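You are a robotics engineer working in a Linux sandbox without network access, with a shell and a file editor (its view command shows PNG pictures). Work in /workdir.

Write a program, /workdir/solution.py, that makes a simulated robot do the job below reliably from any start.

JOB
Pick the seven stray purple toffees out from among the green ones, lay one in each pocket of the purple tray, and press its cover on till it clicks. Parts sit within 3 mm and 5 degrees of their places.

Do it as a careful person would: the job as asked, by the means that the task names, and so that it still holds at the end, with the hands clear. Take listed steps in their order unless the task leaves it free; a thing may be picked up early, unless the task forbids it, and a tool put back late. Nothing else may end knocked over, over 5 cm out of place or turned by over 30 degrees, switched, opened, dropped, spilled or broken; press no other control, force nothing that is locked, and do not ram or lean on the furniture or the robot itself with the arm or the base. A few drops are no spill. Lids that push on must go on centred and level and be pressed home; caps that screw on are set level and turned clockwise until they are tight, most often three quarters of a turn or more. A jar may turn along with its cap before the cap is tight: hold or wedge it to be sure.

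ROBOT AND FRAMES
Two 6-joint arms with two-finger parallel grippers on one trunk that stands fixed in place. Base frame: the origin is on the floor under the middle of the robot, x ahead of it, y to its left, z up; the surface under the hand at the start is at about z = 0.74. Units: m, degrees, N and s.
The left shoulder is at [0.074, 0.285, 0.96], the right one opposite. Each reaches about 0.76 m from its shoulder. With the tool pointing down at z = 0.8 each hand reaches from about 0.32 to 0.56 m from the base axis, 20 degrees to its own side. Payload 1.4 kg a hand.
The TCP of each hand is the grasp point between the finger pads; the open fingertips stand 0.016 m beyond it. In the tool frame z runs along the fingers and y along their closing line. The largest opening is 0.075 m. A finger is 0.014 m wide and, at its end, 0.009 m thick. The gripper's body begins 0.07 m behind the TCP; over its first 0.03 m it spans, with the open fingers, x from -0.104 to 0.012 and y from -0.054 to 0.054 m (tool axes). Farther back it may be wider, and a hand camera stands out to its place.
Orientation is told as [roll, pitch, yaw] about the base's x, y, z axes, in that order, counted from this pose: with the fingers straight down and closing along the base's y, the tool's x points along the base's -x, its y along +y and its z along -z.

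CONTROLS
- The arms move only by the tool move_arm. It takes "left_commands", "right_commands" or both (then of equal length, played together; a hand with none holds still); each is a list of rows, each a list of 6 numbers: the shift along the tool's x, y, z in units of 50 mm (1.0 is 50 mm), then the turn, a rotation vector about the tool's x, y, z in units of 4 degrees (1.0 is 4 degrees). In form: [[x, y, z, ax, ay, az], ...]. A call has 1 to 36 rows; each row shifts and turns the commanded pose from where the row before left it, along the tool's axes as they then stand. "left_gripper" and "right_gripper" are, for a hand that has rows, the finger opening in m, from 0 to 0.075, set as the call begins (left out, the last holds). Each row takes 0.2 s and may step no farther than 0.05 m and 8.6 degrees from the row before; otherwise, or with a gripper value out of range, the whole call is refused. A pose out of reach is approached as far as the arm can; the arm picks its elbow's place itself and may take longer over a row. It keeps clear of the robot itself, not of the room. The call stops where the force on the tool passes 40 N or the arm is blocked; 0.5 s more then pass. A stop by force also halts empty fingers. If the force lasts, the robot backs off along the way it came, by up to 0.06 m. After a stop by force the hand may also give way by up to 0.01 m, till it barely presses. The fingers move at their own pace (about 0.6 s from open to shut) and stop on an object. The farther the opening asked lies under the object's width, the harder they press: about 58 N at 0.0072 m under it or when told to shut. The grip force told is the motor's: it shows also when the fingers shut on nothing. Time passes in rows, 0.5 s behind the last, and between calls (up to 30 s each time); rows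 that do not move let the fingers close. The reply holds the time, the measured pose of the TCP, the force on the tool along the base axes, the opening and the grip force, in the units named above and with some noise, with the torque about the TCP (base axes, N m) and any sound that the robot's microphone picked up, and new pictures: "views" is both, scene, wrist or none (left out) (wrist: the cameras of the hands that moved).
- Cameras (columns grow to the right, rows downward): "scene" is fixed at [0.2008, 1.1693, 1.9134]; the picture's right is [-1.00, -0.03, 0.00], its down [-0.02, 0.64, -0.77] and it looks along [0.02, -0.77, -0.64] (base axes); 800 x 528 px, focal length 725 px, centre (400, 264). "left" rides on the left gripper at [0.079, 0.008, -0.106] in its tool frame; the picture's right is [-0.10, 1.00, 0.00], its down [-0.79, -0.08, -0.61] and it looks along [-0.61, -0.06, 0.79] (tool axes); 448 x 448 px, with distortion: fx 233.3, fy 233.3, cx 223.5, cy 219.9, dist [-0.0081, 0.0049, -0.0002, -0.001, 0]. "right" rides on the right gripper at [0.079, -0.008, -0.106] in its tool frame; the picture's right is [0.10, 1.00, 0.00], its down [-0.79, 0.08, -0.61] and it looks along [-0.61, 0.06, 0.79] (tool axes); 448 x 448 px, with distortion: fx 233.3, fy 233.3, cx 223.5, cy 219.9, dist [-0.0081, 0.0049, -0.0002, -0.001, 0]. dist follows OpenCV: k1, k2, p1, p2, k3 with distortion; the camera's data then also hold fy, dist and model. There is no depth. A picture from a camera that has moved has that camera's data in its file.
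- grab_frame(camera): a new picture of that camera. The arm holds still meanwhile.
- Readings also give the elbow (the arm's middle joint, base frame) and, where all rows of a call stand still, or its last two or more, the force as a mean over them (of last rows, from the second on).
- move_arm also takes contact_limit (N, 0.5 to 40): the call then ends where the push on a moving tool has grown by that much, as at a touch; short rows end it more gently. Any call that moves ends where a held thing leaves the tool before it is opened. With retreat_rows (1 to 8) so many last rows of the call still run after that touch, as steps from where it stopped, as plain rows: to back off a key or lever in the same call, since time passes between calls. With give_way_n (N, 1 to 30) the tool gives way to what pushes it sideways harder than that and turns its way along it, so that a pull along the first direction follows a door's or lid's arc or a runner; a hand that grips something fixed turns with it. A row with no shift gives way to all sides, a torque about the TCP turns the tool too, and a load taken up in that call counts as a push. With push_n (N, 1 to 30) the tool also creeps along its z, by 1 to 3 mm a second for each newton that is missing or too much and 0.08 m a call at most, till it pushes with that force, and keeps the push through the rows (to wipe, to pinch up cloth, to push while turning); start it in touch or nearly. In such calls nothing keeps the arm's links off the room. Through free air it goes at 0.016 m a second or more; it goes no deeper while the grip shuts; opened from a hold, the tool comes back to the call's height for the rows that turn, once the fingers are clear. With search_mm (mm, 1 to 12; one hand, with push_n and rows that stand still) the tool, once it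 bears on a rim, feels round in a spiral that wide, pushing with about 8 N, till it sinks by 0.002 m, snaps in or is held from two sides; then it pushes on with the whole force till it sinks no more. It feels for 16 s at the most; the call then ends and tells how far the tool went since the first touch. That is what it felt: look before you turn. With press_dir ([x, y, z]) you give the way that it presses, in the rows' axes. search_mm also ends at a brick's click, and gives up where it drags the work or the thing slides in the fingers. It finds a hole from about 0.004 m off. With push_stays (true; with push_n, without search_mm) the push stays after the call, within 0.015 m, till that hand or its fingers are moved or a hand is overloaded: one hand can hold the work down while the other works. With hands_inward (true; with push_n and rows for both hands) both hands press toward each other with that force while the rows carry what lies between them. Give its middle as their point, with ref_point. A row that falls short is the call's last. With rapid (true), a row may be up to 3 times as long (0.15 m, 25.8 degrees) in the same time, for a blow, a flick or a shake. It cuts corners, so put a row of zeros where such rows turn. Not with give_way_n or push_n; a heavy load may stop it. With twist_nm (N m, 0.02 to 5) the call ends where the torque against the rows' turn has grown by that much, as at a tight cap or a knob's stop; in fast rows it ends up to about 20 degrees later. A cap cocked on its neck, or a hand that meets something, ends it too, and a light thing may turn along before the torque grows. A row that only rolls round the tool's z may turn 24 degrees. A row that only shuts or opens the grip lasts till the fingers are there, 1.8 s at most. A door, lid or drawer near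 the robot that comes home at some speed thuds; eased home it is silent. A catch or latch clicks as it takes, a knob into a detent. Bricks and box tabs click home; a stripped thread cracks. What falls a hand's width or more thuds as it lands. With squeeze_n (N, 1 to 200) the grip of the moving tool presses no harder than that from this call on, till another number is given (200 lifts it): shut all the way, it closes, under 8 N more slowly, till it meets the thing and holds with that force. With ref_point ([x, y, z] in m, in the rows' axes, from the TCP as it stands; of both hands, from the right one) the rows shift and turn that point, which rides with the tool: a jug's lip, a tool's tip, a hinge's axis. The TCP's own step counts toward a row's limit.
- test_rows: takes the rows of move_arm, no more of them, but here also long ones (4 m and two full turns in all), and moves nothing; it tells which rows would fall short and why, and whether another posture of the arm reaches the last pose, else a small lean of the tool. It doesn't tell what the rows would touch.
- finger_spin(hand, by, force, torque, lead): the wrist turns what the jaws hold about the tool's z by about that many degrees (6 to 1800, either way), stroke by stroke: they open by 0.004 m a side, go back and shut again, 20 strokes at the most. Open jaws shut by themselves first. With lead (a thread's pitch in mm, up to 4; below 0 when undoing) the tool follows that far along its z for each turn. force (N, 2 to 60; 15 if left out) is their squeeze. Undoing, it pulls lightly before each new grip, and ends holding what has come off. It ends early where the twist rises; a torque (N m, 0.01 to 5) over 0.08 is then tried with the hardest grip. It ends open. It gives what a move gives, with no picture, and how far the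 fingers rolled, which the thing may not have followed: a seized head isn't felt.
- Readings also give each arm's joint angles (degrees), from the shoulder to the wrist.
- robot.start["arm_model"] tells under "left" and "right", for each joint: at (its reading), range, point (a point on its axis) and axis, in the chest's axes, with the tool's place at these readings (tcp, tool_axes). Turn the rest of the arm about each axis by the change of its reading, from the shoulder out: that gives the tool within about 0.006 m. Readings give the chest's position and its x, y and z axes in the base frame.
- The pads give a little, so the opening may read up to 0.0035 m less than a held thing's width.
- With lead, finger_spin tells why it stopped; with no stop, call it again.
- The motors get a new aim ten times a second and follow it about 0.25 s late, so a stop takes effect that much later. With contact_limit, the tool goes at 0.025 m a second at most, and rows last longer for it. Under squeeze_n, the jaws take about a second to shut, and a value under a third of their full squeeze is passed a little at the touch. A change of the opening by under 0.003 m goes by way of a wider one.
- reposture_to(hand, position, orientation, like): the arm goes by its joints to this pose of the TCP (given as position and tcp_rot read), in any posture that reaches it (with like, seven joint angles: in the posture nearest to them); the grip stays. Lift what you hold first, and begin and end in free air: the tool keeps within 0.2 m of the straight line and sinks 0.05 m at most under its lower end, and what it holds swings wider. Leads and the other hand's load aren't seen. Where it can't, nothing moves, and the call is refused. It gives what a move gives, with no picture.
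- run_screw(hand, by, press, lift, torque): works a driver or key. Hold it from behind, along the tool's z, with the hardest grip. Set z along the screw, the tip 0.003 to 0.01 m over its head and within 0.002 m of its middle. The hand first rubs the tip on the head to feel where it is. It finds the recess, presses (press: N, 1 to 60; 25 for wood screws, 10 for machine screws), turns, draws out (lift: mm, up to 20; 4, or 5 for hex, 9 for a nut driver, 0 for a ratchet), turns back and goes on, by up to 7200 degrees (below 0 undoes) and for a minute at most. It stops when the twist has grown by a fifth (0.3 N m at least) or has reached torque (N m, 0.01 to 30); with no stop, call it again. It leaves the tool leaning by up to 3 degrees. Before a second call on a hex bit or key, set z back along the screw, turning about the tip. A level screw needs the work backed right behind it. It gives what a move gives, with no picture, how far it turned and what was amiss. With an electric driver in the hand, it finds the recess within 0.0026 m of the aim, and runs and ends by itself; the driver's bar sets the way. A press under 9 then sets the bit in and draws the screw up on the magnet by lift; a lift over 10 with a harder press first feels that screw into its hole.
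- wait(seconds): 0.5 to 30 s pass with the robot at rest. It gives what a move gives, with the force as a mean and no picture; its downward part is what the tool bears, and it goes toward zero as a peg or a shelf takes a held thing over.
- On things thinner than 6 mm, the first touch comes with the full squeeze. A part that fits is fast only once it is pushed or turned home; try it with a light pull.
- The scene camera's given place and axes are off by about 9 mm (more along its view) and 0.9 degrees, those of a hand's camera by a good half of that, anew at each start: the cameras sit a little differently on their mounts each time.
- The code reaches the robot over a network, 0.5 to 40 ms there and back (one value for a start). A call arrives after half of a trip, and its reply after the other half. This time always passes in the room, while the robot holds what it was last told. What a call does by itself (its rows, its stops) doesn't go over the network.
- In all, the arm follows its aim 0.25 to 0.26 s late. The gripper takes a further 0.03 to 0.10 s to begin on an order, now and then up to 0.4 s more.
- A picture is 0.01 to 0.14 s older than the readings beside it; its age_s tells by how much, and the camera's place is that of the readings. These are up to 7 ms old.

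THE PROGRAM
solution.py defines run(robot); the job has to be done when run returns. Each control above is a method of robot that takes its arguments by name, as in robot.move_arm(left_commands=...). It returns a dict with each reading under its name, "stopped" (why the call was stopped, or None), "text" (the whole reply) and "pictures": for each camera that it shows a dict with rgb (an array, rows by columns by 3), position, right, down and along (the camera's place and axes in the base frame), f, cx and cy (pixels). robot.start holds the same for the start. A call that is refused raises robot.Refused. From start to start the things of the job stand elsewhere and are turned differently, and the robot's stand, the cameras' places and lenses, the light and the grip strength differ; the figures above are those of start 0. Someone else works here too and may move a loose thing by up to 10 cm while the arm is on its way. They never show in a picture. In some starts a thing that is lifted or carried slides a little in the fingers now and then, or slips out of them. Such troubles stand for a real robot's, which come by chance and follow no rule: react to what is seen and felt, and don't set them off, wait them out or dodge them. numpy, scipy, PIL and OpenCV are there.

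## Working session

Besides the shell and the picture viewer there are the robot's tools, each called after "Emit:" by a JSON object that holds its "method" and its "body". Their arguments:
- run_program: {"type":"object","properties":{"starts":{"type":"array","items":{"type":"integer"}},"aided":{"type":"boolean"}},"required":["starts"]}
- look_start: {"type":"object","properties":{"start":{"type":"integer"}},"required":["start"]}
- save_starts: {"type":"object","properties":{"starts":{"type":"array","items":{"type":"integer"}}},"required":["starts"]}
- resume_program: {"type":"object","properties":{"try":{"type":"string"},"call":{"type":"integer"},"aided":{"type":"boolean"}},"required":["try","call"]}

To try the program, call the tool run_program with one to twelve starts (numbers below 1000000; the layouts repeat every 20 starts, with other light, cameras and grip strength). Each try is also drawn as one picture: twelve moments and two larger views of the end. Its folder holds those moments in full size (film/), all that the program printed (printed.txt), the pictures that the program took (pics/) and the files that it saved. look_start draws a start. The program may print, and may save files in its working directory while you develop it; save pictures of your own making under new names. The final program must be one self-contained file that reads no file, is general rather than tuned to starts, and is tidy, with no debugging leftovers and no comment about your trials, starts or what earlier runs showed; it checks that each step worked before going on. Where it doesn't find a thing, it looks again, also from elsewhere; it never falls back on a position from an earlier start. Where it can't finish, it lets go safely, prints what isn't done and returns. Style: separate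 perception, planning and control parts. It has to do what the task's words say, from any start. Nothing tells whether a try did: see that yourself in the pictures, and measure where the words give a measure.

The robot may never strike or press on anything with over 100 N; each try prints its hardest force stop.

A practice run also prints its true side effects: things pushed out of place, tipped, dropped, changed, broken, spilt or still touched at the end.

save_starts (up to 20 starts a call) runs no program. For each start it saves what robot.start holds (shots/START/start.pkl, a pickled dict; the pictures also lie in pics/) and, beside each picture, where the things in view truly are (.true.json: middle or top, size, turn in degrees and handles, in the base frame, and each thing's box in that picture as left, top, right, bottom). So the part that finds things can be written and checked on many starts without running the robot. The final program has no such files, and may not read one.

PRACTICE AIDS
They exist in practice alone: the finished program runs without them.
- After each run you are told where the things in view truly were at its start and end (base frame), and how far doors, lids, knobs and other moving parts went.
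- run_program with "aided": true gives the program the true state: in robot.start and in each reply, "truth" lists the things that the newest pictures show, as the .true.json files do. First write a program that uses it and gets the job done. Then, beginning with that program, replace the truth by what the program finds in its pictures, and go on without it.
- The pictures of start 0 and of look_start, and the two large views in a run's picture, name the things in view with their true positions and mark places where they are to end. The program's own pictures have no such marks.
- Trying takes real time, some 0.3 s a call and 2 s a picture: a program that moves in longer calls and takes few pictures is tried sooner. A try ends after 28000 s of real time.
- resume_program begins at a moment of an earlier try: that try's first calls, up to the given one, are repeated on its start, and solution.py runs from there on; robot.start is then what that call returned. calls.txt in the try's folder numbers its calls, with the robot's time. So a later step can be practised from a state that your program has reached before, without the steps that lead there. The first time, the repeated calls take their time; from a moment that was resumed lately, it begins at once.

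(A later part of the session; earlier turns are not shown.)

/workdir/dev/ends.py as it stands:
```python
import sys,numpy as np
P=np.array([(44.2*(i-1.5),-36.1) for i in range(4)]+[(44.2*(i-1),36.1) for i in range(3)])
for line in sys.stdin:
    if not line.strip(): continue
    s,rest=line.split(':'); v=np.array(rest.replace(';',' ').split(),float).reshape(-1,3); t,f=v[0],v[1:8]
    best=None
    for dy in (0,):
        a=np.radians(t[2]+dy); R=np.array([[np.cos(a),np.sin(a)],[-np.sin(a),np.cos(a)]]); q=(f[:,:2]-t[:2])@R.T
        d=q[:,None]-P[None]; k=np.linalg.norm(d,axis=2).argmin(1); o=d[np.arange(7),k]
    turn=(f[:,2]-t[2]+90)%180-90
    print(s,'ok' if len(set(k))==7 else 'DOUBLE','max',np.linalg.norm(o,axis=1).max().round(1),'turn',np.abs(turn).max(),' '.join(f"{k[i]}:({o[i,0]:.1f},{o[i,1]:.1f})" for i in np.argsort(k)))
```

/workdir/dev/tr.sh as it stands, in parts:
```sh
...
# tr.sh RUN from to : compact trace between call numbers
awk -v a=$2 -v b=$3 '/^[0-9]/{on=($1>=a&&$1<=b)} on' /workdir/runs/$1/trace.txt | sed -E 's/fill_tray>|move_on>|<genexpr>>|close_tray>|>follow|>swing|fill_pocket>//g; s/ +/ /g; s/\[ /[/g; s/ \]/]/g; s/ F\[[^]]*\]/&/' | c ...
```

Emit:
{"method": "run_program", "body": {"starts": [101,104,106,108,109,112,114,115,119,111,102,117]}}

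```text
start 101: the program ran to its end; ended at 996 s after 646 calls; force stops 0; side effects: none; picture: runs/034_start101/film.png
truly, at the start (base frame, m): tasting tray middle [0.253, -0.243, 0.747], turned -88.0 degrees; purple toffee middle [0.249, 0.159, 0.752], turned 159.0 degrees; purple toffee middle [0.212, 0.017, 0.752], turned 155.0 degrees; purple toffee middle [0.35, 0.177, 0.752], turned -24.0 degrees; purple toffee middle [0.314, 0.084, 0.752], turned 121.0 degrees; purple toffee middle [0.287, -0.052, 0.752], turned -96.0 degrees; purple toffee middle [0.405, 0.118, 0.752], turned -4.0 degrees; purple toffee middle [0.396, 0.005, 0.752], turned 170.0 degrees; tray cover middle [0.461, -0.261, 0.765], turned -79.0 degrees; green toffee middle [0.242, 0.057, 0.752], turned -119.0 degrees; green toffee middle [0.321, 0.032, 0.752], turned 80.0 degrees; green toffee middle [0.239, 0.109, 0.752], turned 64.0 degrees; low sweet bin middle [0.318, 0.061, 0.765], turned -103.0 degrees; green toffee middle [0.302, -0.001, 0.752], turned -100.0 degrees; green toffee middle [0.321, 0.136, 0.752], turned -109.0 degrees; green toffee middle [0.206, -0.047, 0.752], turned 86.0 degrees
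truly, at the end (base frame, m): tasting tray middle [0.274, -0.244, 0.747], turned -88.0 degrees; purple toffee middle [0.309, -0.199, 0.754], turned 92.0 degrees; purple toffee middle [0.236, -0.224, 0.754], turned -87.0 degrees; purple toffee middle [0.238, -0.269, 0.754], turned -89.0 degrees; purple toffee middle [0.312, -0.288, 0.754], turned 89.0 degrees; purple toffee middle [0.31, -0.244, 0.754], turned -90.0 degrees; purple toffee middle [0.239, -0.312, 0.754], turned -89.0 degrees; purple toffee middle [0.236, -0.179, 0.754], turned 92.0 degrees; tray cover middle [0.274, -0.244, 0.771], turned -88.0 degrees; green toffee middle [0.367, -0.088, 0.752], turned -107.0 degrees; lollipop sign middle [0.385, 0.34, 0.807], turned -90.0 degrees; stand post middle [0.293, 0.305, 0.795], turned -90.0 degrees; green toffee middle [0.381, -0.05, 0.752], turned 85.0 degrees; green toffee middle [0.206, -0.047, 0.752], turned 86.0 degrees; parts holder middle [0.338, 0.34, 0.75], turned -90.0 degrees; green toffee middle [0.302, -0.001, 0.752], turned -100.0 degrees
Done.

start 104: the program ran to its end; ended at 850 s after 559 calls; force stops 0; side effects: none; picture: runs/034_start104/film.png
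truly, at the start (base frame, m): tasting tray middle [0.242, -0.272, 0.747], turned -97.0 degrees; purple toffee middle [0.236, 0.135, 0.752], turned 172.0 degrees; purple toffee middle [0.23, -0.012, 0.752], turned 168.0 degrees; purple toffee middle [0.331, 0.174, 0.752], turned -11.0 degrees; purple toffee middle [0.315, 0.075, 0.752], turned 134.0 degrees; purple toffee middle [0.318, -0.063, 0.752], turned -83.0 degrees; purple toffee middle [0.397, 0.129, 0.752], turned 9.0 degrees; purple toffee middle [0.413, 0.016, 0.752], turned -177.0 degrees; tray cover middle [0.501, -0.298, 0.765], turned -143.0 degrees; green toffee middle [0.251, 0.034, 0.752], turned -106.0 degrees; green toffee middle [0.322, -0.01, 0.752], turned -87.0 degrees; green toffee middle [0.334, 0.026, 0.752], turned 93.0 degrees; low sweet bin middle [0.324, 0.054, 0.765], turned -90.0 degrees; green toffee middle [0.238, -0.075, 0.752], turned 99.0 degrees; green toffee middle [0.237, 0.084, 0.752], turned 77.0 degrees; green toffee middle [0.311, 0.127, 0.752], turned -96.0 degrees
truly, at the end (base frame, m): tasting tray middle [0.269, -0.275, 0.747], turned -97.0 degrees; purple toffee middle [0.304, -0.279, 0.754], turned 83.0 degrees; purple toffee middle [0.239, -0.204, 0.754], turned 85.0 degrees; purple toffee middle [0.225, -0.337, 0.754], turned -95.0 degrees; purple toffee middle [0.299, -0.324, 0.754], turned 83.0 degrees; purple toffee middle [0.235, -0.249, 0.754], turned -98.0 degrees; purple toffee middle [0.23, -0.292, 0.754], turned 83.0 degrees; purple toffee middle [0.31, -0.234, 0.754], turned 82.0 degrees; tray cover middle [0.269, -0.275, 0.771], turned -97.0 degrees; stand post middle [0.293, 0.375, 0.795], turned -90.0 degrees; lollipop sign middle [0.385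, 0.34, 0.807], turned -90.0 degrees; stand post middle [0.293, 0.305, 0.795], turned -90.0 degrees; green toffee middle [0.238, -0.075, 0.752], turned 99.0 degrees; parts holder middle [0.338, 0.34, 0.75], turned -90.0 degrees; green toffee middle [0.404, -0.081, 0.752], turned -94.0 degrees; stand base middle [0.318, 0.565, 0.753], turned -90.0 degrees
Done.

start 106: the program ran to its end; ended at 865 s after 630 calls; force stops 0; side effects: none; picture: runs/034_start106/film.png
truly, at the start (base frame, m): tasting tray middle [0.239, -0.283, 0.747], turned -95.0 degrees; purple toffee middle [0.318, 0.151, 0.752], turned 163.0 degrees; purple toffee middle [0.289, 0.007, 0.752], turned 159.0 degrees; purple toffee middle [0.417, 0.176, 0.752], turned -20.0 degrees; purple toffee middle [0.386, 0.08, 0.752], turned 125.0 degrees; purple toffee middle [0.368, -0.057, 0.752], turned -92.0 degrees; purple toffee middle [0.476, 0.12, 0.752], turned 0.0 degrees; purple toffee middle [0.473, 0.006, 0.752], turned 174.0 degrees; tray cover middle [0.464, -0.334, 0.765], turned 172.0 degrees; stand post middle [0.293, 0.375, 0.795], turned -90.0 degrees; lollipop sign middle [0.385, 0.34, 0.807], turned -90.0 degrees; stand post middle [0.293, 0.305, 0.795], turned -90.0 degrees; parts holder middle [0.338, 0.34, 0.75], turned -90.0 degrees; stand base middle [0.318, 0.565, 0.753], turned -90.0 degrees; green toffee middle [0.342, 0.203, 0.752], turned -98.0 degrees; stand shelf middle [0.193, 0.565, 0.749], turned -90.0 degrees
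truly, at the end (base frame, m): tasting tray middle [0.266, -0.285, 0.747], turned -95.0 degrees; purple toffee middle [0.236, -0.217, 0.754], turned 85.0 degrees; purple toffee middle [0.298, -0.333, 0.754], turned 84.0 degrees; purple toffee middle [0.222, -0.348, 0.754], turned -95.0 degrees; purple toffee middle [0.3, -0.29, 0.754], turned 85.0 degrees; purple toffee middle [0.231, -0.26, 0.754], turned -94.0 degrees; purple toffee middle [0.228, -0.302, 0.754], turned 85.0 degrees; purple toffee middle [0.306, -0.245, 0.754], turned 85.0 degrees; tray cover middle [0.266, -0.285, 0.771], turned 85.0 degrees; lollipop sign middle [0.385, 0.34, 0.807], turned -90.0 degrees; parts holder middle [0.338, 0.34, 0.75], turned -90.0 degrees; green toffee middle [0.287, -0.056, 0.752], turned 90.0 degrees; green toffee middle [0.45, -0.088, 0.752], turned -103.0 degrees; green toffee middle [0.342, 0.203, 0.752], turned -98.0 degrees; green toffee middle [0.461, -0.05, 0.752], turned 89.0 degrees; green toffee middle [0.379, -0.005, 0.752], turned -96.0 degrees
Done.

start 108: the program ran to its end; ended at 980 s after 702 calls; force stops 0; side effects: none; picture: runs/034_start108/film.png
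truly, at the start (base frame, m): tasting tray middle [0.25, -0.301, 0.747], turned -80.0 degrees; purple toffee middle [0.303, 0.105, 0.752], turned 172.0 degrees; purple toffee middle [0.297, -0.041, 0.752], turned 168.0 degrees; purple toffee middle [0.397, 0.145, 0.752], turned -11.0 degrees; purple toffee middle [0.382, 0.046, 0.752], turned 134.0 degrees; purple toffee middle [0.385, -0.092, 0.752], turned -83.0 degrees; purple toffee middle [0.464, 0.099, 0.752], turned 9.0 degrees; purple toffee middle [0.479, -0.014, 0.752], turned -177.0 degrees; tray cover middle [0.513, -0.289, 0.765], turned 28.0 degrees; green toffee middle [0.317, 0.004, 0.752], turned -106.0 degrees; green toffee middle [0.304, 0.054, 0.752], turned 77.0 degrees; green toffee middle [0.304, -0.105, 0.752], turned 99.0 degrees; green toffee middle [0.388, -0.039, 0.752], turned -87.0 degrees; green toffee middle [0.4, -0.003, 0.752], turned 93.0 degrees; low sweet bin middle [0.39, 0.025, 0.765], turned -90.0 degrees; green toffee middle [0.378, 0.098, 0.752], turned -96.0 degrees
truly, at the end (base frame, m): tasting tray middle [0.281, -0.296, 0.747], turned -80.0 degrees; purple toffee middle [0.316, -0.29, 0.754], turned 100.0 degrees; purple toffee middle [0.257, -0.368, 0.754], turned 98.0 degrees; purple toffee middle [0.242, -0.281, 0.754], turned -79.0 degrees; purple toffee middle [0.31, -0.246, 0.754], turned 99.0 degrees; purple toffee middle [0.25, -0.324, 0.754], turned -78.0 degrees; purple toffee middle [0.235, -0.237, 0.754], turned 99.0 degrees; purple toffee middle [0.324, -0.333, 0.754], turned 100.0 degrees; tray cover middle [0.281, -0.296, 0.771], turned -80.0 degrees; stand post middle [0.293, 0.375, 0.795], turned -90.0 degrees; lollipop sign middle [0.385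, 0.34, 0.807], turned -90.0 degrees; stand post middle [0.293, 0.305, 0.795], turned -90.0 degrees; green toffee middle [0.304, -0.105, 0.752], turned 99.0 degrees; parts holder middle [0.338, 0.34, 0.75], turned -90.0 degrees; green toffee middle [0.47, -0.111, 0.752], turned -94.0 degrees; stand base middle [0.318, 0.565, 0.753], turned -90.0 degrees
Trying again: the cover has caught on the tray's edge
Done.

start 109: the program ran to its end; ended at 979 s after 654 calls; force stops 0; side effects: none; picture: runs/034_start109/film.png
truly, at the start (base frame, m): tasting tray middle [0.238, -0.232, 0.747], turned -94.0 degrees; purple toffee middle [0.287, 0.138, 0.752], turned 172.0 degrees; purple toffee middle [0.283, -0.009, 0.752], turned 168.0 degrees; purple toffee middle [0.381, 0.178, 0.752], turned -11.0 degrees; purple toffee middle [0.366, 0.079, 0.752], turned 134.0 degrees; purple toffee middle [0.371, -0.059, 0.752], turned -83.0 degrees; purple toffee middle [0.448, 0.133, 0.752], turned 9.0 degrees; purple toffee middle [0.465, 0.02, 0.752], turned -177.0 degrees; tray cover middle [0.504, -0.283, 0.765], turned -58.0 degrees; stand post middle [0.293, 0.375, 0.795], turned -90.0 degrees; lollipop sign middle [0.385, 0.34, 0.807], turned -90.0 degrees; stand post middle [0.293, 0.305, 0.795], turned -90.0 degrees; parts holder middle [0.338, 0.34, 0.75], turned -90.0 degrees; stand base middle [0.318, 0.565, 0.753], turned -90.0 degrees; green toffee middle [0.291, -0.072, 0.752], turned 99.0 degrees; stand shelf middle [0.193, 0.565, 0.749], turned -90.0 degrees
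truly, at the end (base frame, m): tasting tray middle [0.265, -0.234, 0.747], turned -94.0 degrees; purple toffee middle [0.233, -0.164, 0.754], turned 86.0 degrees; purple toffee middle [0.299, -0.28, 0.754], turned 87.0 degrees; purple toffee middle [0.228, -0.253, 0.754], turned 87.0 degrees; purple toffee middle [0.301, -0.236, 0.754], turned 87.0 degrees; purple toffee middle [0.304, -0.192, 0.754], turned -95.0 degrees; purple toffee middle [0.224, -0.298, 0.754], turned 89.0 degrees; purple toffee middle [0.229, -0.21, 0.754], turned -93.0 degrees; tray cover middle [0.265, -0.234, 0.771], turned -94.0 degrees; green toffee middle [0.291, -0.072, 0.752], turned 99.0 degrees; stand post middle [0.293, 0.305, 0.795], turned -90.0 degrees; lollipop sign middle [0.385, 0.34, 0.807], turned -90.0 degrees; parts holder middle [0.338, 0.34, 0.75], turned -90.0 degrees; green toffee middle [0.457, -0.077, 0.752], turned -94.0 degrees; green toffee middle [0.374, -0.006, 0.752], turned -87.0 degrees; green toffee middle [0.462, -0.037, 0.752], turned 98.0 degrees
Done.

start 112: the program ran to its end; ended at 791 s after 549 calls; force stops 0; side effects: none; picture: runs/034_start112/film.png
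truly, at the start (base frame, m): tasting tray middle [0.283, -0.283, 0.747], turned -97.0 degrees; purple toffee middle [0.233, 0.146, 0.752], turned 170.0 degrees; purple toffee middle [0.224, 0.0, 0.752], turned 166.0 degrees; purple toffee middle [0.328, 0.184, 0.752], turned -13.0 degrees; purple toffee middle [0.31, 0.085, 0.752], turned 132.0 degrees; purple toffee middle [0.31, -0.053, 0.752], turned -85.0 degrees; purple toffee middle [0.394, 0.137, 0.752], turned 7.0 degrees; purple toffee middle [0.407, 0.023, 0.752], turned -179.0 degrees; tray cover middle [0.576, -0.266, 0.765], turned 177.0 degrees; green toffee middle [0.245, 0.045, 0.752], turned -108.0 degrees; green toffee middle [0.328, 0.035, 0.752], turned 91.0 degrees; green toffee middle [0.315, 0.0, 0.752], turned -89.0 degrees; low sweet bin middle [0.319, 0.064, 0.765], turned -92.0 degrees; green toffee middle [0.233, 0.095, 0.752], turned 75.0 degrees; green toffee middle [0.308, 0.137, 0.752], turned -98.0 degrees; green toffee middle [0.23, -0.064, 0.752], turned 97.0 degrees
truly, at the end (base frame, m): tasting tray middle [0.283, -0.283, 0.747], turned -97.0 degrees; purple toffee middle [0.319, -0.288, 0.754], turned 84.0 degrees; purple toffee middle [0.25, -0.256, 0.754], turned 83.0 degrees; purple toffee middle [0.238, -0.342, 0.754], turned -99.0 degrees; purple toffee middle [0.313, -0.331, 0.754], turned 82.0 degrees; purple toffee middle [0.246, -0.301, 0.754], turned -97.0 degrees; purple toffee middle [0.324, -0.244, 0.754], turned -97.0 degrees; purple toffee middle [0.256, -0.213, 0.754], turned 82.0 degrees; tray cover middle [0.283, -0.283, 0.771], turned -97.0 degrees; stand post middle [0.293, 0.375, 0.795], turned -90.0 degrees; lollipop sign middle [0.385, 0.34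, 0.807], turned -90.0 degrees; stand post middle [0.293, 0.305, 0.795], turned -90.0 degrees; parts holder middle [0.338, 0.34, 0.75], turned -90.0 degrees; green toffee middle [0.396, -0.075, 0.752], turned -96.0 degrees; green toffee middle [0.23, -0.065, 0.752], turned 97.0 degrees; green toffee middle [0.402, -0.036, 0.752], turned 96.0 degrees
Done.

start 114: the program ran to its end; ended at 577 s after 423 calls; force stops 0; side effects: none; picture: runs/034_start114/film.png
truly, at the start (base frame, m): tasting tray middle [0.267, -0.292, 0.747], turned -79.0 degrees; purple toffee middle [0.242, 0.098, 0.752], turned 171.0 degrees; purple toffee middle [0.235, -0.049, 0.752], turned 167.0 degrees; purple toffee middle [0.336, 0.137, 0.752], turned -12.0 degrees; purple toffee middle [0.32, 0.038, 0.752], turned 133.0 degrees; purple toffee middle [0.323, -0.1, 0.752], turned -84.0 degrees; purple toffee middle [0.402, 0.091, 0.752], turned 8.0 degrees; purple toffee middle [0.417, -0.022, 0.752], turned -178.0 degrees; tray cover middle [0.518, -0.297, 0.765], turned 40.0 degrees; green toffee middle [0.242, 0.047, 0.752], turned 76.0 degrees; green toffee middle [0.256, -0.004, 0.752], turned -107.0 degrees; low sweet bin middle [0.329, 0.017, 0.765], turned -91.0 degrees; green toffee middle [0.316, 0.09, 0.752], turned -97.0 degrees; green toffee middle [0.339, -0.011, 0.752], turned 92.0 degrees; green toffee middle [0.326, -0.047, 0.752], turned -88.0 degrees; green toffee middle [0.398, 0.038, 0.752], turned -78.0 degrees
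truly, at the end (base frame, m): tasting tray middle [0.283, -0.289, 0.747], turned -79.0 degrees; purple toffee middle [0.253, -0.317, 0.754], turned 99.0 degrees; purple toffee middle [0.244, -0.273, 0.754], turned 101.0 degrees; purple toffee middle [0.326, -0.326, 0.754], turned -81.0 degrees; purple toffee middle [0.261, -0.36, 0.754], turned 102.0 degrees; purple toffee middle [0.319, -0.284, 0.754], turned -79.0 degrees; purple toffee middle [0.309, -0.238, 0.754], turned -79.0 degrees; purple toffee middle [0.235, -0.231, 0.754], turned 101.0 degrees; tray cover middle [0.283, -0.289, 0.771], turned 101.0 degrees; stand post middle [0.293, 0.325, 0.795], turned -90.0 degrees; lollipop sign middle [0.385, 0.29, 0.807], turned -90.0 degrees; stand post middle [0.293, 0.255, 0.795], turned -90.0 degrees; green toffee middle [0.243, -0.112, 0.752], turned 98.0 degrees; green toffee middle [0.409, -0.119, 0.752], turned -95.0 degrees; parts holder middle [0.338, 0.29, 0.75], turned -90.0 degrees; green toffee middle [0.414, -0.079, 0.752], turned 97.0 degrees
Done.

start 115: the program ran to its end; ended at 994 s after 715 calls; force stops 0; side effects: none; picture: runs/034_start115/film.png
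truly, at the start (base frame, m): tasting tray middle [0.287, -0.291, 0.747], turned -88.0 degrees; purple toffee middle [0.254, 0.125, 0.752], turned 176.0 degrees; purple toffee middle [0.258, -0.022, 0.752], turned 172.0 degrees; purple toffee middle [0.345, 0.171, 0.752], turned -7.0 degrees; purple toffee middle [0.336, 0.072, 0.752], turned 138.0 degrees; purple toffee middle [0.349, -0.066, 0.752], turned -79.0 degrees; purple toffee middle [0.415, 0.131, 0.752], turned 13.0 degrees; purple toffee middle [0.438, 0.019, 0.752], turned -173.0 degrees; tray cover middle [0.551, -0.258, 0.765], turned -154.0 degrees; green toffee middle [0.275, 0.026, 0.752], turned -102.0 degrees; green toffee middle [0.258, 0.075, 0.752], turned 81.0 degrees; low sweet bin middle [0.347, 0.051, 0.765], turned -86.0 degrees; green toffee middle [0.358, 0.024, 0.752], turned 97.0 degrees; green toffee middle [0.329, 0.123, 0.752], turned -92.0 degrees; green toffee middle [0.349, -0.013, 0.752], turned -83.0 degrees; green toffee middle [0.27, -0.084, 0.752], turned 103.0 degrees
truly, at the end (base frame, m): tasting tray middle [0.286, -0.291, 0.747], turned -88.0 degrees; purple toffee middle [0.321, -0.246, 0.754], turned 92.0 degrees; purple toffee middle [0.252, -0.314, 0.754], turned 92.0 degrees; purple toffee middle [0.325, -0.335, 0.754], turned -89.0 degrees; purple toffee middle [0.322, -0.29, 0.754], turned 94.0 degrees; purple toffee middle [0.249, -0.227, 0.754], turned -87.0 degrees; purple toffee middle [0.253, -0.358, 0.754], turned -89.0 degrees; purple toffee middle [0.249, -0.272, 0.754], turned -87.0 degrees; tray cover middle [0.286, -0.291, 0.771], turned 92.0 degrees; stand post middle [0.293, 0.375, 0.795], turned -90.0 degrees; stand post middle [0.293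, 0.305, 0.795], turned -90.0 degrees; lollipop sign middle [0.385, 0.34, 0.807], turned -90.0 degrees; parts holder middle [0.338, 0.34, 0.75], turned -90.0 degrees; green toffee middle [0.27, -0.084, 0.752], turned 103.0 degrees; green toffee middle [0.436, -0.078, 0.752], turned -90.0 degrees; green toffee middle [0.349, -0.013, 0.752], turned -83.0 degrees
Trying again: the hand won't settle over the pocket
Trying again: no empty pocket is within reach
Trying again: no empty pocket is within reach
Done.

start 119: the program ran to its end; ended at 714 s after 510 calls; force stops 0; side effects: none; picture: runs/034_start119/film.png
truly, at the start (base frame, m): tasting tray middle [0.256, -0.275, 0.747], turned -104.0 degrees; purple toffee middle [0.313, 0.119, 0.752], turned 174.0 degrees; purple toffee middle [0.312, -0.028, 0.752], turned 170.0 degrees; purple toffee middle [0.406, 0.162, 0.752], turned -9.0 degrees; purple toffee middle [0.394, 0.062, 0.752], turned 136.0 degrees; purple toffee middle [0.402, -0.075, 0.752], turned -81.0 degrees; purple toffee middle [0.474, 0.119, 0.752], turned 11.0 degrees; purple toffee middle [0.493, 0.006, 0.752], turned -175.0 degrees; tray cover middle [0.5, -0.277, 0.765], turned 157.0 degrees; stand post middle [0.293, 0.375, 0.795], turned -90.0 degrees; lollipop sign middle [0.385, 0.34, 0.807], turned -90.0 degrees; stand post middle [0.293, 0.305, 0.795], turned -90.0 degrees; parts holder middle [0.338, 0.34, 0.75], turned -90.0 degrees; stand base middle [0.318, 0.565, 0.753], turned -90.0 degrees; green toffee middle [0.322, -0.091, 0.752], turned 101.0 degrees; stand shelf middle [0.193, 0.565, 0.749], turned -90.0 degrees
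truly, at the end (base frame, m): tasting tray middle [0.28, -0.282, 0.747], turned -104.0 degrees; purple toffee middle [0.306, -0.334, 0.754], turned 75.0 degrees; purple toffee middle [0.25, -0.252, 0.754], turned 76.0 degrees; purple toffee middle [0.23, -0.338, 0.754], turned 77.0 degrees; purple toffee middle [0.314, -0.29, 0.754], turned 77.0 degrees; purple toffee middle [0.24, -0.296, 0.754], turned -104.0 degrees; purple toffee middle [0.261, -0.209, 0.754], turned -105.0 degrees; purple toffee middle [0.327, -0.247, 0.754], turned 79.0 degrees; tray cover middle [0.28, -0.282, 0.771], turned -104.0 degrees; lollipop sign middle [0.385, 0.34, 0.807], turned -90.0 degrees; green toffee middle [0.322, -0.092, 0.752], turned 101.0 degrees; parts holder middle [0.338, 0.34, 0.75], turned -90.0 degrees; green toffee middle [0.488, -0.092, 0.752], turned -92.0 degrees; green toffee middle [0.403, -0.024, 0.752], turned -85.0 degrees; green toffee middle [0.492, -0.052, 0.752], turned 100.0 degrees; green toffee middle [0.326, 0.173, 0.752], turned -87.0 degrees
Done.

start 111: the program ran to its end; ended at 978 s after 741 calls; force stops 0; side effects: none; picture: runs/034_start111/film.png
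truly, at the start (base frame, m): tasting tray middle [0.276, -0.496, 0.747], turned -90.0 degrees; purple toffee middle [0.356, -0.102, 0.752], turned 162.0 degrees; purple toffee middle [0.325, -0.246, 0.752], turned 158.0 degrees; purple toffee middle [0.455, -0.079, 0.752], turned -21.0 degrees; purple toffee middle [0.423, -0.174, 0.752], turned 124.0 degrees; purple toffee middle [0.403, -0.31, 0.752], turned -93.0 degrees; purple toffee middle [0.514, -0.135, 0.752], turned -1.0 degrees; purple toffee middle [0.51, -0.249, 0.752], turned 173.0 degrees; tray cover middle [0.498, -0.56, 0.765], turned 108.0 degrees; stand post middle [0.343, 0.055, 0.795], turned -90.0 degrees; stand post middle [0.343, 0.125, 0.795], turned -90.0 degrees; green toffee middle [0.322, -0.309, 0.752], turned 89.0 degrees; green toffee middle [0.38, -0.05, 0.752], turned -99.0 degrees; lollipop sign middle [0.435, 0.09, 0.807], turned -90.0 degrees; green toffee middle [0.348, -0.152, 0.752], turned 67.0 degrees; parts holder middle [0.388, 0.09, 0.75], turned -90.0 degrees
truly, at the end (base frame, m): tasting tray middle [0.276, -0.496, 0.747], turned -90.0 degrees; purple toffee middle [0.24, -0.519, 0.754], turned 91.0 degrees; purple toffee middle [0.24, -0.563, 0.754], turned 91.0 degrees; purple toffee middle [0.312, -0.539, 0.754], turned -90.0 degrees; purple toffee middle [0.312, -0.451, 0.754], turned 91.0 degrees; purple toffee middle [0.24, -0.428, 0.754], turned -90.0 degrees; purple toffee middle [0.312, -0.494, 0.754], turned 90.0 degrees; purple toffee middle [0.24, -0.472, 0.754], turned 90.0 degrees; tray cover middle [0.276, -0.496, 0.771], turned 90.0 degrees; green toffee middle [0.322, -0.309, 0.752], turned 89.0 degrees; stand shelf middle [0.243, 0.315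, 0.749], turned -90.0 degrees; stand base middle [0.368, 0.315, 0.753], turned -90.0 degrees; green toffee middle [0.485, -0.343, 0.752], turned -104.0 degrees; green toffee middle [0.416, -0.259, 0.752], turned -97.0 degrees; green toffee middle [0.497, -0.304, 0.752], turned 88.0 degrees; stand post middle [0.343, 0.125, 0.795], turned -90.0 degrees
Trying again: the cover has caught on the tray's edge
Trying again: the tray has moved
Trying again: the cover has caught on the tray's edge
Trying again: the tray is out of reach
Trying again: the cover has caught on the tray's edge
Done.

start 102: the program ran to its end; ended at 844 s after 560 calls; force stops 0; side effects: none; picture: runs/034_start102/film.png
truly, at the start (base frame, m): tasting tray middle [0.268, -0.294, 0.747], turned -89.0 degrees; purple toffee middle [0.244, 0.125, 0.752], turned 176.0 degrees; purple toffee middle [0.25, -0.022, 0.752], turned 172.0 degrees; purple toffee middle [0.335, 0.171, 0.752], turned -7.0 degrees; purple toffee middle [0.327, 0.072, 0.752], turned 138.0 degrees; purple toffee middle [0.341, -0.066, 0.752], turned -79.0 degrees; purple toffee middle [0.405, 0.131, 0.752], turned 13.0 degrees; purple toffee middle [0.429, 0.02, 0.752], turned -173.0 degrees; tray cover middle [0.507, -0.297, 0.765], turned 129.0 degrees; green toffee middle [0.266, 0.025, 0.752], turned -102.0 degrees; green toffee middle [0.34, -0.013, 0.752], turned -83.0 degrees; green toffee middle [0.249, 0.074, 0.752], turned 81.0 degrees; green toffee middle [0.35, 0.024, 0.752], turned 97.0 degrees; green toffee middle [0.263, -0.085, 0.752], turned 103.0 degrees; low sweet bin middle [0.338, 0.051, 0.765], turned -86.0 degrees; green toffee middle [0.319, 0.123, 0.752], turned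 -92.0 degrees
truly, at the end (base frame, m): tasting tray middle [0.268, -0.294, 0.747], turned -89.0 degrees; purple toffee middle [0.304, -0.249, 0.754], turned 90.0 degrees; purple toffee middle [0.232, -0.228, 0.754], turned 91.0 degrees; purple toffee middle [0.233, -0.36, 0.754], turned 88.0 degrees; purple toffee middle [0.305, -0.338, 0.754], turned 90.0 degrees; purple toffee middle [0.233, -0.272, 0.754], turned 88.0 degrees; purple toffee middle [0.233, -0.316, 0.754], turned 91.0 degrees; purple toffee middle [0.305, -0.293, 0.754], turned 90.0 degrees; tray cover middle [0.268, -0.294, 0.771], turned 90.0 degrees; stand post middle [0.293, 0.375, 0.795], turned -90.0 degrees; lollipop sign middle [0.385, 0.34, 0.807], turned -90.0 degrees; stand post middle [0.293, 0.305, 0.795], turned -90.0 degrees; parts holder middle [0.338, 0.34, 0.75], turned -90.0 degrees; green toffee middle [0.262, -0.085, 0.752], turned 103.0 degrees; stand base middle [0.318, 0.565, 0.753], turned -90.0 degrees; green toffee middle [0.428, -0.077, 0.752], turned -90.0 degrees
Done.

start 117: the program ran to its end; ended at 1165 s after 792 calls; force stops 0; side effects: none; picture: runs/034_start117/film.png
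truly, at the start (base frame, m): tasting tray middle [0.236, -0.256, 0.747], turned -91.0 degrees; purple toffee middle [0.205, 0.114, 0.752], turned 175.0 degrees; purple toffee middle [0.208, -0.033, 0.752], turned 171.0 degrees; purple toffee middle [0.296, 0.159, 0.752], turned -8.0 degrees; purple toffee middle [0.287, 0.059, 0.752], turned 137.0 degrees; purple toffee middle [0.298, -0.079, 0.752], turned -80.0 degrees; purple toffee middle [0.366, 0.117, 0.752], turned 12.0 degrees; purple toffee middle [0.388, 0.006, 0.752], turned -174.0 degrees; tray cover middle [0.459, -0.303, 0.765], turned -114.0 degrees; green toffee middle [0.308, 0.011, 0.752], turned 96.0 degrees; green toffee middle [0.298, -0.025, 0.752], turned -84.0 degrees; green toffee middle [0.225, 0.014, 0.752], turned -103.0 degrees; low sweet bin middle [0.297, 0.039, 0.765], turned -87.0 degrees; green toffee middle [0.208, 0.063, 0.752], turned 80.0 degrees; green toffee middle [0.28, 0.111, 0.752], turned -93.0 degrees; green toffee middle [0.364, 0.064, 0.752], turned -74.0 degrees
truly, at the end (base frame, m): tasting tray middle [0.255, -0.256, 0.747], turned -91.0 degrees; purple toffee middle [0.219, -0.233, 0.754], turned -95.0 degrees; purple toffee middle [0.289, -0.301, 0.754], turned 88.0 degrees; purple toffee middle [0.218, -0.323, 0.754], turned 90.0 degrees; purple toffee middle [0.291, -0.258, 0.754], turned 89.0 degrees; purple toffee middle [0.293, -0.212, 0.754], turned 89.0 degrees; purple toffee middle [0.218, -0.279, 0.754], turned 90.0 degrees; purple toffee middle [0.221, -0.19, 0.754], turned 91.0 degrees; tray cover middle [0.255, -0.256, 0.771], turned -91.0 degrees; green toffee middle [0.243, -0.097, 0.752], turned 102.0 degrees; green toffee middle [0.409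, -0.093, 0.752], turned -91.0 degrees; parts holder middle [0.338, 0.34, 0.75], turned -90.0 degrees; green toffee middle [0.323, -0.026, 0.752], turned -84.0 degrees; green toffee middle [0.412, -0.053, 0.752], turned 101.0 degrees; green toffee middle [0.333, 0.01, 0.752], turned 96.0 degrees; green toffee middle [0.249, 0.014, 0.752], turned -103.0 degrees
Done.
```

```bash
cd /workdir; python3 dev/ends.py <<'E'
101: 274 -244 -88; 309 -199 92; 236 -224 -87; 238 -269 -89; 312 -288 89; 310 -244 -90; 239 -312 -89; 236 -179 92
104: 269 -275 -97; 304 -279 83; 239 -204 85; 225 -337 -95; 299 -324 83; 235 -249 -98; 230 -292 83; 310 -234 82
106: 266 -285 -95; 236 -217 85; 298 -333 84; 222 -348 -95; 300 -290 85; 231 -260 -94; 228 -302 85; 306 -245 85
108: 281 -296 -80; 316 -290 100; 257 -368 98; 242 -281 -79; 310 -246 99; 250 -324 -78; 235 -237 99; 324 -333 100
109: 265 -234 -94; 233 -164 86; 299 -280 87; 228 -253 87; 301 -236 87; 304 -192 -95; 224 -298 89; 229 -210 -93
112: 283 -283 -97; 319 -288 84; 250 -256 83; 238 -342 -99; 313 -331 82; 246 -301 -97; 324 -244 -97; 256 -213 82
114: 283 -289 -79; 253 -317 99; 244 -273 101; 326 -326 -81; 261 -360 102; 319 -284 -79; 309 -238 -79; 235 -231 101
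115: 286 -291 -88; 321 -246 92; 252 -314 92; 325 -335 -89; 322 -290 94; 249 -227 -87; 253 -358 -89; 249 -272 -87
119: 280 -282 -104; 306 -334 75; 250 -252 76; 230 -338 77; 314 -290 77; 240 -296 -104; 261 -209 -105; 327 -247 79
111: 276 -496 -90; 240 -519 91; 240 -563 91; 312 -539 -90; 312 -451 91; 240 -428 -90; 312 -494 90; 240 -472 90
102: 268 -294 -89; 304 -249 90; 232 -228 91; 233 -360 88; 305 -338 90; 233 -272 88; 233 -316 91; 305 -293 90
117: 255 -256 -91; 219 -233 -95; 289 -301 88; 218 -323 90; 291 -258 89; 293 -212 89; 218 -279 90; 221 -190 91
E
n=$(grep -n "take_cover" runs/034_start111/trace.txt | head -1 | cut -d: -f1); tail -n +$n runs/034_start111/trace.txt | grep -vE "# (toffee|print|OFFSET|bin score)" | sed -E 's/persist>//; s/close_tray>//' | cut -c1-170 | sed -n 1,130p
```

```text
101 ok max 1.8 turn 3.0 0:(0.0,0.4) 1:(0.8,-1.2) 2:(1.6,-0.8) 3:(0.4,-1.3) 4:(0.4,0.4) 5:(1.3,-0.1) 6:(1.1,0.3)
104 ok max 2.4 turn 2.0 0:(-0.5,-2.3) 1:(0.4,-0.8) 2:(-0.5,-0.5) 3:(0.6,-0.0) 4:(-1.5,-0.4) 5:(-0.3,-0.9) 6:(0.8,-0.4)
106 ok max 2.7 turn 1.0 0:(1.2,0.3) 1:(0.2,-0.9) 2:(-1.9,-0.3) 3:(0.3,-2.2) 4:(0.9,0.3) 5:(2.0,-1.8) 6:(0.8,-0.0)
108 ok max 1.1 turn 2.0 0:(0.2,1.0) 1:(0.6,0.3) 2:(0.1,0.7) 3:(0.4,-0.0) 4:(-0.0,1.1) 5:(0.2,-0.6) 6:(-0.3,-0.2)
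109 ok max 1.6 turn 3.0 0:(-1.3,-0.7) 1:(0.7,-1.5) 2:(-0.6,0.5) 3:(0.4,-0.3) 4:(-0.4,-0.1) 5:(-0.5,-0.0) 6:(-0.7,1.0)
112 ok max 2.6 turn 2.0 0:(0.1,0.8) 1:(-0.7,0.1) 2:(0.3,1.6) 3:(-2.3,-1.4) 4:(0.5,-0.2) 5:(0.6,0.2) 6:(-0.2,-0.5)
114 ok max 2.0 turn 2.0 0:(0.2,0.0) 1:(-1.0,0.9) 2:(-0.3,1.3) 3:(-0.8,1.0) 4:(-0.9,-0.8) 5:(2.0,0.2) 6:(0.3,-0.9)
115 ok max 1.8 turn 2.0 0:(1.0,1.4) 1:(1.8,-0.2) 2:(-0.3,1.3) 3:(-0.5,0.8) 4:(0.4,0.4) 5:(0.3,-0.1) 6:(1.1,1.3)
119 ok max 1.7 turn 3.0 0:(0.1,0.0) 1:(0.2,-0.3) 2:(1.2,0.7) 3:(0.1,1.1) 4:(-1.1,1.0) 5:(-0.5,-1.2) 6:(-0.0,1.7)
111 ok max 2.0 turn 1.0 0:(-1.7,0.1) 1:(-1.9,0.1) 2:(0.9,0.1) 3:(0.7,0.1) 4:(-0.8,-0.1) 5:(-2.0,-0.1) 6:(-1.2,-0.1)
102 ok max 1.6 turn 3.0 0:(-0.3,1.3) 1:(-0.5,1.5) 2:(-0.7,0.7) 3:(-0.9,-0.0) 4:(-0.2,0.7) 5:(-0.4,0.9) 6:(0.4,0.1)
117 ok max 1.6 turn 4.0 0:(0.9,1.0) 1:(-0.3,-0.3) 2:(1.5,-0.5) 3:(1.3,0.3) 4:(-0.5,1.1) 5:(1.4,-0.1) 6:(0.2,-1.3)
535 742.6 take_cover>locate_cover>search_cover>look_at>swing r [0.4835, -0.4679, 0.8994] [0.7, -14.6, -22.1] F[2.0, -1.6, -0.1] w0.0045 g0.1  
   # cover [ 501.24 -555.32  726.49] [0.12 0.85] 109.66 0.82
   # cover relay [-25.96  15.03   0.     0.     0.   -25.  ] 0.04 28.0
537 746.6 take_cover>bring_cover_nearer>grip_cover>swing r [0.4973, -0.5559, 0.8265] [4.2, -25.4, 17.5] F[-0.4, 0.1, 0.6] w0.0355 g0.1  
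   # cover [ 502.41 -555.01  726.43] [-0.59 -0.74] 109.57 0.69
   # steer [  0.69  -0.68 -13.42   0.44   0.08   0.2 ]
539 748.7 take_cover>bring_cover_nearer>grip_cover>steer>nudge r [0.4974, -0.5567, 0.8141] [5.0, -25.3, 17.5] F[0.1, -0.2, 0.6] w0.0355 g0.0  
   # cover [ 502.35 -554.99  727.05] [-0.65 -0.8 ] 109.54 0.68
   # steer [ 0.53  0.13 -0.39 -0.19 -0.26 -0.19]
541 751.4 take_cover>bring_cover_nearer>grip_cover>nudge r [0.4994, -0.5585, 0.786] [4.3, -25.8, 17.6] F[-1.3, 1.1, 0.7] w0.0355 g0.1  
   # cover [ 502.32 -554.45  726.84] [-0.85 -0.93] 110.04 0.51
   # steer [-1.49  2.44  0.5   0.25  0.42  0.51]
543 753.4 take_cover>bring_cover_nearer>grip_cover>steer>nudge r [0.4991, -0.5572, 0.7864] [4.6, -25.5, 17.9] F[-1.1, 1.0, 0.9] w0.0355 g0.0  
   # cover [ 502.85 -553.63  727.15] [-0.83 -0.9 ] 110.08 0.5
   # steer [-0.66  1.96  0.41  0.11  0.03  0.12]
545 755.3 take_cover>bring_cover_nearer>grip_cover>steer>nudge r [0.499, -0.557, 0.7864] [4.6, -25.5, 17.9] F[1.0, -1.0, 0.1] w0.0355 g0.0  
   # cover [ 502.82 -553.4   727.16] [-0.83 -0.9 ] 110.01 0.5
   # steer [-0.59  1.99  0.42  0.11  0.03  0.05]
547 757.2 take_cover>bring_cover_nearer>grip_cover>steer>nudge r [0.4992, -0.5565, 0.7861] [4.3, -25.8, 18.1] F[1.3, -0.7, 2.1] w0.0358 g0.2  
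   # cover [ 503.1  -553.01  727.09] [-0.81 -0.95] 110.01 0.5
   # steer [-0.51  1.89  0.64  0.27  0.4  -0.03]
549 760.6 take_cover>bring_cover_nearer>grip_cover>grip r [0.4984, -0.5563, 0.7863] [4.4, -25.5, 18.0] F[-0.9, -0.4, 0.8] w0.0154 g49.8  
   # cover [ 503.17 -554.16  727.58] [-0.71 -0.79] 110.37 0.49
550 762.4 take_cover>bring_cover_nearer>rise r [0.496, -0.5548, 0.789] [5.1, -25.0, 17.7] F[-1.8, 1.1, -1.6] w0.0153 g50.2  
554 765.9 take_cover>bring_cover_nearer>set_down>go r [0.4663, -0.5376, 0.7972] [3.5, -22.3, -6.5] F[6.4, -3.7, -3.4] w0.0153 g50.5  
557 768.3 take_cover>bring_cover_nearer>set_down>nudge r [0.473, -0.5427, 0.7935] [2.2, -24.5, -6.1] F[3.4, -2.5, -2.0] w0.0153 g50.4  
560 771.1 take_cover>bring_cover_nearer>set_down>release>grip r [0.4753, -0.5423, 0.7929] [2.1, -25.0, -5.8] F[0.9, -0.3, -0.1] w0.0225 g0.0  
562 773.1 take_cover>bring_cover_nearer>set_down>release>rise r [0.4773, -0.5437, 0.8517] [2.0, -25.1, -6.0] F[-0.5, 0.3, -1.0] w0.0225 g0.0  
565 775.8 take_cover>locate_cover>search_cover>look_at>swing r [0.4847, -0.4671, 0.8963] [0.8, -14.6, -22.0] F[-0.2, 0.2, -0.8] w0.0049 g0.0  
   # cover [ 473.92 -544.11  728.46] [-0.78  2.03] 84.91 0.71
567 779.1 take_cover>grip_cover>swing r [0.4702, -0.5453, 0.8286] [2.7, -13.8, -6.0] F[-2.2, 0.7, -0.9] w0.0355 g0.0  
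   # cover [ 474.6  -542.77  727.46] [-0.27 -0.17] 85.12 0.74
   # steer [  1.32   2.79 -14.66   0.22  -0.23   0.4 ]
569 781.1 take_cover>grip_cover>steer>nudge r [0.4711, -0.5436, 0.815] [2.7, -14.2, -5.8] F[-0.8, -0.8, -0.5] w0.0355 g0.0  
   # cover [ 476.45 -541.53  727.16] [-0.36 -0.08] 85.22 0.71
   # steer [ 2.27  2.33 -1.36  0.26  0.17  0.28]
571 783.8 take_cover>grip_cover>nudge r [0.4735, -0.5425, 0.7865] [2.9, -14.1, -5.4] F[-0.5, -0.8, 0.9] w0.0355 g0.0  
   # cover [ 474.76 -541.69  728.67] [-0.69  0.61] 85.38 0.64
   # steer [-1.82  1.06  1.65  0.07  0.08 -0.03]
573 786.2 take_cover>grip_cover>steer>nudge r [0.4735, -0.5422, 0.7864] [2.9, -14.2, -5.4] F[1.3, -1.2, 0.7] w0.0355 g0.5  
   # cover [ 474.77 -541.47  728.79] [-0.7   0.61] 85.36 0.65
   # steer [-1.81  0.98  1.88  0.08  0.18 -0.06]
575 788.5 take_cover>grip_cover>steer>nudge r [0.4728, -0.5418, 0.7863] [2.8, -14.3, -5.4] F[2.3, -1.0, 0.5] w0.0355 g0.3  
   # cover [ 474.36 -541.36  728.66] [-0.75  0.68] 85.33 0.64
   # steer [-1.52  0.69  1.85  0.18  0.28 -0.06]
577 790.9 take_cover>grip_cover>steer>nudge r [0.471, -0.5407, 0.7865] [3.1, -13.8, -5.4] F[-1.9, -0.1, 0.5] w0.0355 g0.0  
   # cover [ 474.39 -541.4   728.78] [-0.66  0.78] 85.36 0.65
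   # steer [ 0.31 -0.45  1.77 -0.15 -0.2  -0.1 ]
579 794.3 take_cover>grip_cover>grip r [0.4708, -0.541, 0.7868] [3.0, -13.8, -5.5] F[-1.0, 0.7, 0.4] w0.0152 g49.5  
   # cover [ 474.23 -541.32  729.13] [-0.57  0.88] 85.36 0.54
581 796.8 take_cover>rise r [0.4656, -0.5364, 0.8322] [3.8, -12.1, -5.7] F[1.2, 0.4, -2.4] w0.0151 g50.3  
   # cover held 0.38 [ 0.66 -0.96 -1.52 -1.46 -0.92  0.23] 0.58
583 799.7 press_cover_on>swing r [0.272, -0.4842, 0.8559] [4.3, -12.8, -0.8] F[0.2, -0.4, -1.3] w0.0151 g50.3  
   # cover held 0.25 [ 0.91 -3.61 -1.77 -0.92 -0.49  0.56] 0.55
   # level match_tray 1 [ 269.77 -481.38  740.  ] -90.08 93 370 [-0.68 -1.19 -1.36] True
585 802.9 press_cover_on>go r [0.2603, -0.4799, 0.8192] [1.4, -15.2, -1.0] F[1.1, -1.4, -1.5] w0.0151 g49.8  
   # level match_tray 1 [ 263.88 -482.62  740.  ] -91.03 69 370 [-0.93 -0.14 -1.19] True
   # steer [-3.11 -3.37 -6.07 -1.32 -1.53 -1.2 ]
587 805.5 press_cover_on>steer>nudge r [0.2559, -0.482, 0.8129] [0.3, -16.1, -2.1] F[0.6, -0.7, -2.0] w0.0151 g49.6  
588 806.3 press_cover_on>steer>nudge r [0.2559, -0.482, 0.8129] [0.3, -16.1, -2.1] F[0.1, -0.5, -1.6] w0.0151 g50.0  
   # level match_tray 1 [ 263.72 -483.21  740.  ] -91.14 61 370 [-1.01 -0.27 -0.66] True
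   # steer [ 1.12 -1.85 -0.3  -0.1  -0.61  0.06]
590 807.9 press_cover_on>steer>nudge r [0.2563, -0.4835, 0.8131] [0.1, -16.7, -2.2] F[0.7, 0.4, -2.9] w0.0151 g49.8  
   # level match_tray 1 [ 264.22 -483.33  740.  ] -91.06 61 370 [-0.96 -0.38 -0.52] True
   # steer [ 1.22 -0.48 -0.64  0.16  0.1   0.28]
592 809.4 press_cover_on>steer>nudge r [0.2567, -0.4837, 0.8132] [0.0, -16.8, -2.1] F[-0.6, 1.3, -1.6] w0.0151 g49.9  
   # level match_tray 1 [ 264.85 -483.3   740.  ] -90.91 62 370 [-0.94 -0.47 -0.45] True
   # steer [ 1.45 -0.27 -0.81  0.3   0.28  0.36]
594 811.0 press_cover_on>steer>nudge r [0.2577, -0.4843, 0.8127] [0.0, -16.7, -1.8] F[-0.7, 0.3, -1.6] w0.0151 g49.8  
   # level match_tray 1 [ 265.51 -482.87  740.  ] -90.81 62 370 [-0.87 -0.5  -0.32] True
   # steer [ 1.12  0.75 -0.44  0.27  0.24  0.16]
   # level match_tray 1 [ 265.71 -482.69  740.  ] -90.82 63 370 [-0.87 -0.48 -0.12] True
   # steer [ 1.32  0.93 -5.64  0.25  0.23  0.15]
596 812.5 press_cover_on>steer>nudge r [0.2588, -0.4844, 0.8067] [0.7, -16.1, -1.7] F[0.0, -1.0, -0.7] w0.0151 g49.7  
   # level match_tray 1 [ 267.3  -481.91  740.  ] -90.9 58 370 [-0.81 -0.43  0.45] True
   # steer [ 1.8   1.82 -0.21 -0.52 -0.35 -0.21]
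598 814.1 press_cover_on>steer>nudge r [0.2609, -0.4827, 0.8056] [0.3, -16.4, -1.7] F[0.5, -0.2, -3.2] w0.0151 g49.7  
   # level match_tray 1 [ 267.3  -482.49  740.  ] -90.95 59 370 [-0.8  -0.55  0.91] True
   # steer [-0.29 -0.46  0.43 -0.05  0.04 -0.16]
   # level match_tray 1 [ 267.41 -482.53  740.  ] -90.92 59 370 [-0.78 -0.59  0.9 ] True
   # steer [-0.19 -0.5   0.44 -0.04  0.09 -0.13]
600 816.1 press_cover_on>nudge r [0.2622, -0.4838, 0.8018] [-0.2, -17.0, -1.5] F[-1.2, -0.1, 1.5] w0.0152 g50.4  
   # level match_tray 1 [ 267.57 -482.46  740.  ] -91.16 60 370 [-0.83 -0.54  1.35] True
   # off [-0.38 -2.6   8.93 -1.63 -2.61  7.19 -0.39 -1.13  7.38 -1.64 -1.14  5.64]
602 817.6 press_cover_on>nudge r [0.2626, -0.4839, 0.8007] [0.0, -17.0, -1.7] F[-1.2, -0.1, 1.9] w0.0152 g50.2  
   # level match_tray 1 [ 267.81 -482.37  740.  ] -91.11 57 370 [-0.82 -0.53  1.28] True
   # off [-0.7  -2.43  7.41 -1.39 -2.44  5.67 -0.7  -1.62  6.56 -1.39 -1.63  4.83]
604 819.2 press_cover_on>nudge r [0.263, -0.4842, 0.7993] [0.1, -17.0, -1.7] F[-2.5, 0.6, 6.4] w0.0151 g50.5  
   # level match_tray 1 [ 267.51 -482.13  740.  ] -91.23 58 370 [-0.91 -0.56  1.65] True
   # off [-0.98 -3.39  6.32 -2.12 -3.4   4.66 -0.99 -2.04  5.5  -2.12 -2.05  3.84]
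606 820.8 press_cover_on>nudge r [0.2631, -0.4843, 0.7992] [0.0, -17.1, -1.8] F[-2.1, 0.9, 13.0] w0.0151 g50.0  
   # level match_tray 1 [ 268.42 -482.15  740.  ] -91.19 60 370 [-0.89 -0.61  2.07] True
   # off [-1.44 -2.42  7.07 -2.1  -2.43  4.99 -1.44 -1.65  5.85 -2.1  -1.66  3.77]
607 822.0 rise r [0.2625, -0.4829, 0.8282] [0.2, -16.8, -1.8] F[1.2, -0.2, -3.0] w0.0151 g50.0  
610 825.6 locate_tray>look_at>swing r [0.3073, -0.5117, 0.9083] [1.4, 15.2, -40.7] F[-2.8, -0.1, -2.0] w0.0151 g50.2  
   # level match_tray 1 [ 278.82 -483.47  740.  ] -88.86 97 370 [ -0.86  -4.62 -10.03] True
612 831.1 press_cover_on>swing r [0.2687, -0.4836, 0.8571] [3.4, -12.1, -0.6] F[2.0, 0.0, -1.5] w0.0151 g50.2  
   # cover held 0.32 [ 0.73  0.11 -0.11  0.35 -1.22  0.1 ] 0.56
   # level match_tray 1 [ 268.94 -475.71  740.  ] -89.69 76 370 [  2.24  -5.18 -16.41] False
613 833.7 rise r [0.2686, -0.483, 0.8545] [3.4, -12.2, -0.5] F[-0.7, 0.2, 0.4] w0.0151 g50.4  
616 837.2 locate_tray>look_at>swing r [0.2933, -0.4919, 0.925] [1.1, 9.1, -40.1] F[-0.7, 0.2, -2.3] w0.0151 g49.5  
   # level match_tray 1 [ 279.63 -483.32  740.  ] -88.78 95 370 [-0.69 -4.93 -7.56] True
618 842.1 press_cover_on>swing r [0.269, -0.4817, 0.8552] [2.4, -12.3, -0.3] F[0.8, -0.1, -2.0] w0.0151 g50.1  
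   # cover held 0.49 [-0.19 -0.18  0.   -0.29  0.19  0.05] 0.52
   # level match_tray 1 [ 263.62 -482.85  740.  ] -89.94 87 370 [-1.59 -0.3  -2.65] True
620 844.9 press_cover_on>go r [0.2509, -0.4796, 0.8223] [0.2, -16.1, -1.1] F[1.0, -1.7, -2.0] w0.0151 g50.2  
   # level match_tray 1 [ 268.77 -484.1   740.  ] -89.99 69 370 [-0.74 -1.78 -0.22] True
   # steer [ 10.99  -4.93 -10.05  -0.39   0.31   0.12]
622 847.6 press_cover_on>steer>nudge r [0.2605, -0.4837, 0.8122] [0.2, -16.1, -0.9] F[-1.1, 0.8, -0.7] w0.0151 g49.8  
   # level match_tray 1 [ 268.07 -483.66  740.  ] -90.22 61 370 [-0.72 -1.35 -0.34] True
   # steer [ 0.69 -0.36  0.17 -0.7   0.02 -0.31]
624 849.2 press_cover_on>steer>nudge r [0.2628, -0.4851, 0.8123] [-0.6, -16.2, -1.0] F[-0.1, 0.5, -1.5] w0.0151 g50.7  
   # level match_tray 1 [ 268.45 -483.56  740.  ] -90.18 61 370 [-0.64 -1.4   0.23] True
   # steer [-1.23  1.13 -0.51  0.04  0.21  0.06]
626 850.8 press_cover_on>steer>nudge r [0.2632, -0.4844, 0.8122] [-0.6, -16.2, -1.0] F[0.4, -0.3, -2.1] w0.0151 g50.3  
   # level match_tray 1 [ 269.11 -483.27  740.  ] -90.21 62 370 [-0.59 -1.38  0.3 ] True
   # steer [-0.97  0.73 -0.47 -0.01  0.23  0.04]
628 852.4 press_cover_on>steer>nudge r [0.2624, -0.4836, 0.8106] [-0.6, -16.1, -0.7] F[0.0, -0.8, -1.8] w0.0151 g49.6  
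   # level match_tray 1 [ 269.89 -482.97  740.  ] -90.14 65 370 [-0.59 -1.42  1.15] True
   # steer [ 0.61  0.22  0.27  0.01  0.15 -0.19]
   # level match_tray 1 [ 269.99 -482.83  740.  ] -90.16 63 370 [-0.61 -1.39  1.33] True
   # steer [ 0.71  0.36 -4.91  0.01  0.12 -0.21]
630 854.0 press_cover_on>steer>nudge r [0.2643, -0.4834, 0.8078] [-0.7, -16.1, -0.9] F[-0.2, 0.5, -1.8] w0.0151 g49.4  
631 854.8 press_cover_on>steer>nudge r [0.2643, -0.4834, 0.8078] [-0.7, -16.1, -0.9] F[-0.7, 0.3, -1.8] w0.0151 g49.7  
   # level match_tray 1 [ 270.77 -482.62  740.  ] -90.22 62 370 [-0.59 -1.41  1.62] True
   # steer [-0.41  0.38 -2.39  0.1   0.16 -0.05]
   # level match_tray 1 [ 270.88 -482.49  740.  ] -90.24 61 370 [-0.61 -1.4   1.78] True
   # steer [-0.3   0.51 -2.56  0.1   0.13 -0.07]
633 856.8 press_cover_on>nudge r [0.2651, -0.484, 0.8012] [-0.6, -16.3, -0.9] F[-1.2, 0.0, 2.5] w0.0151 g49.9  
   # level match_tray 1 [ 271.15 -482.73  740.  ] -90.51 61 370 [-0.63 -1.37  2.54] True
```

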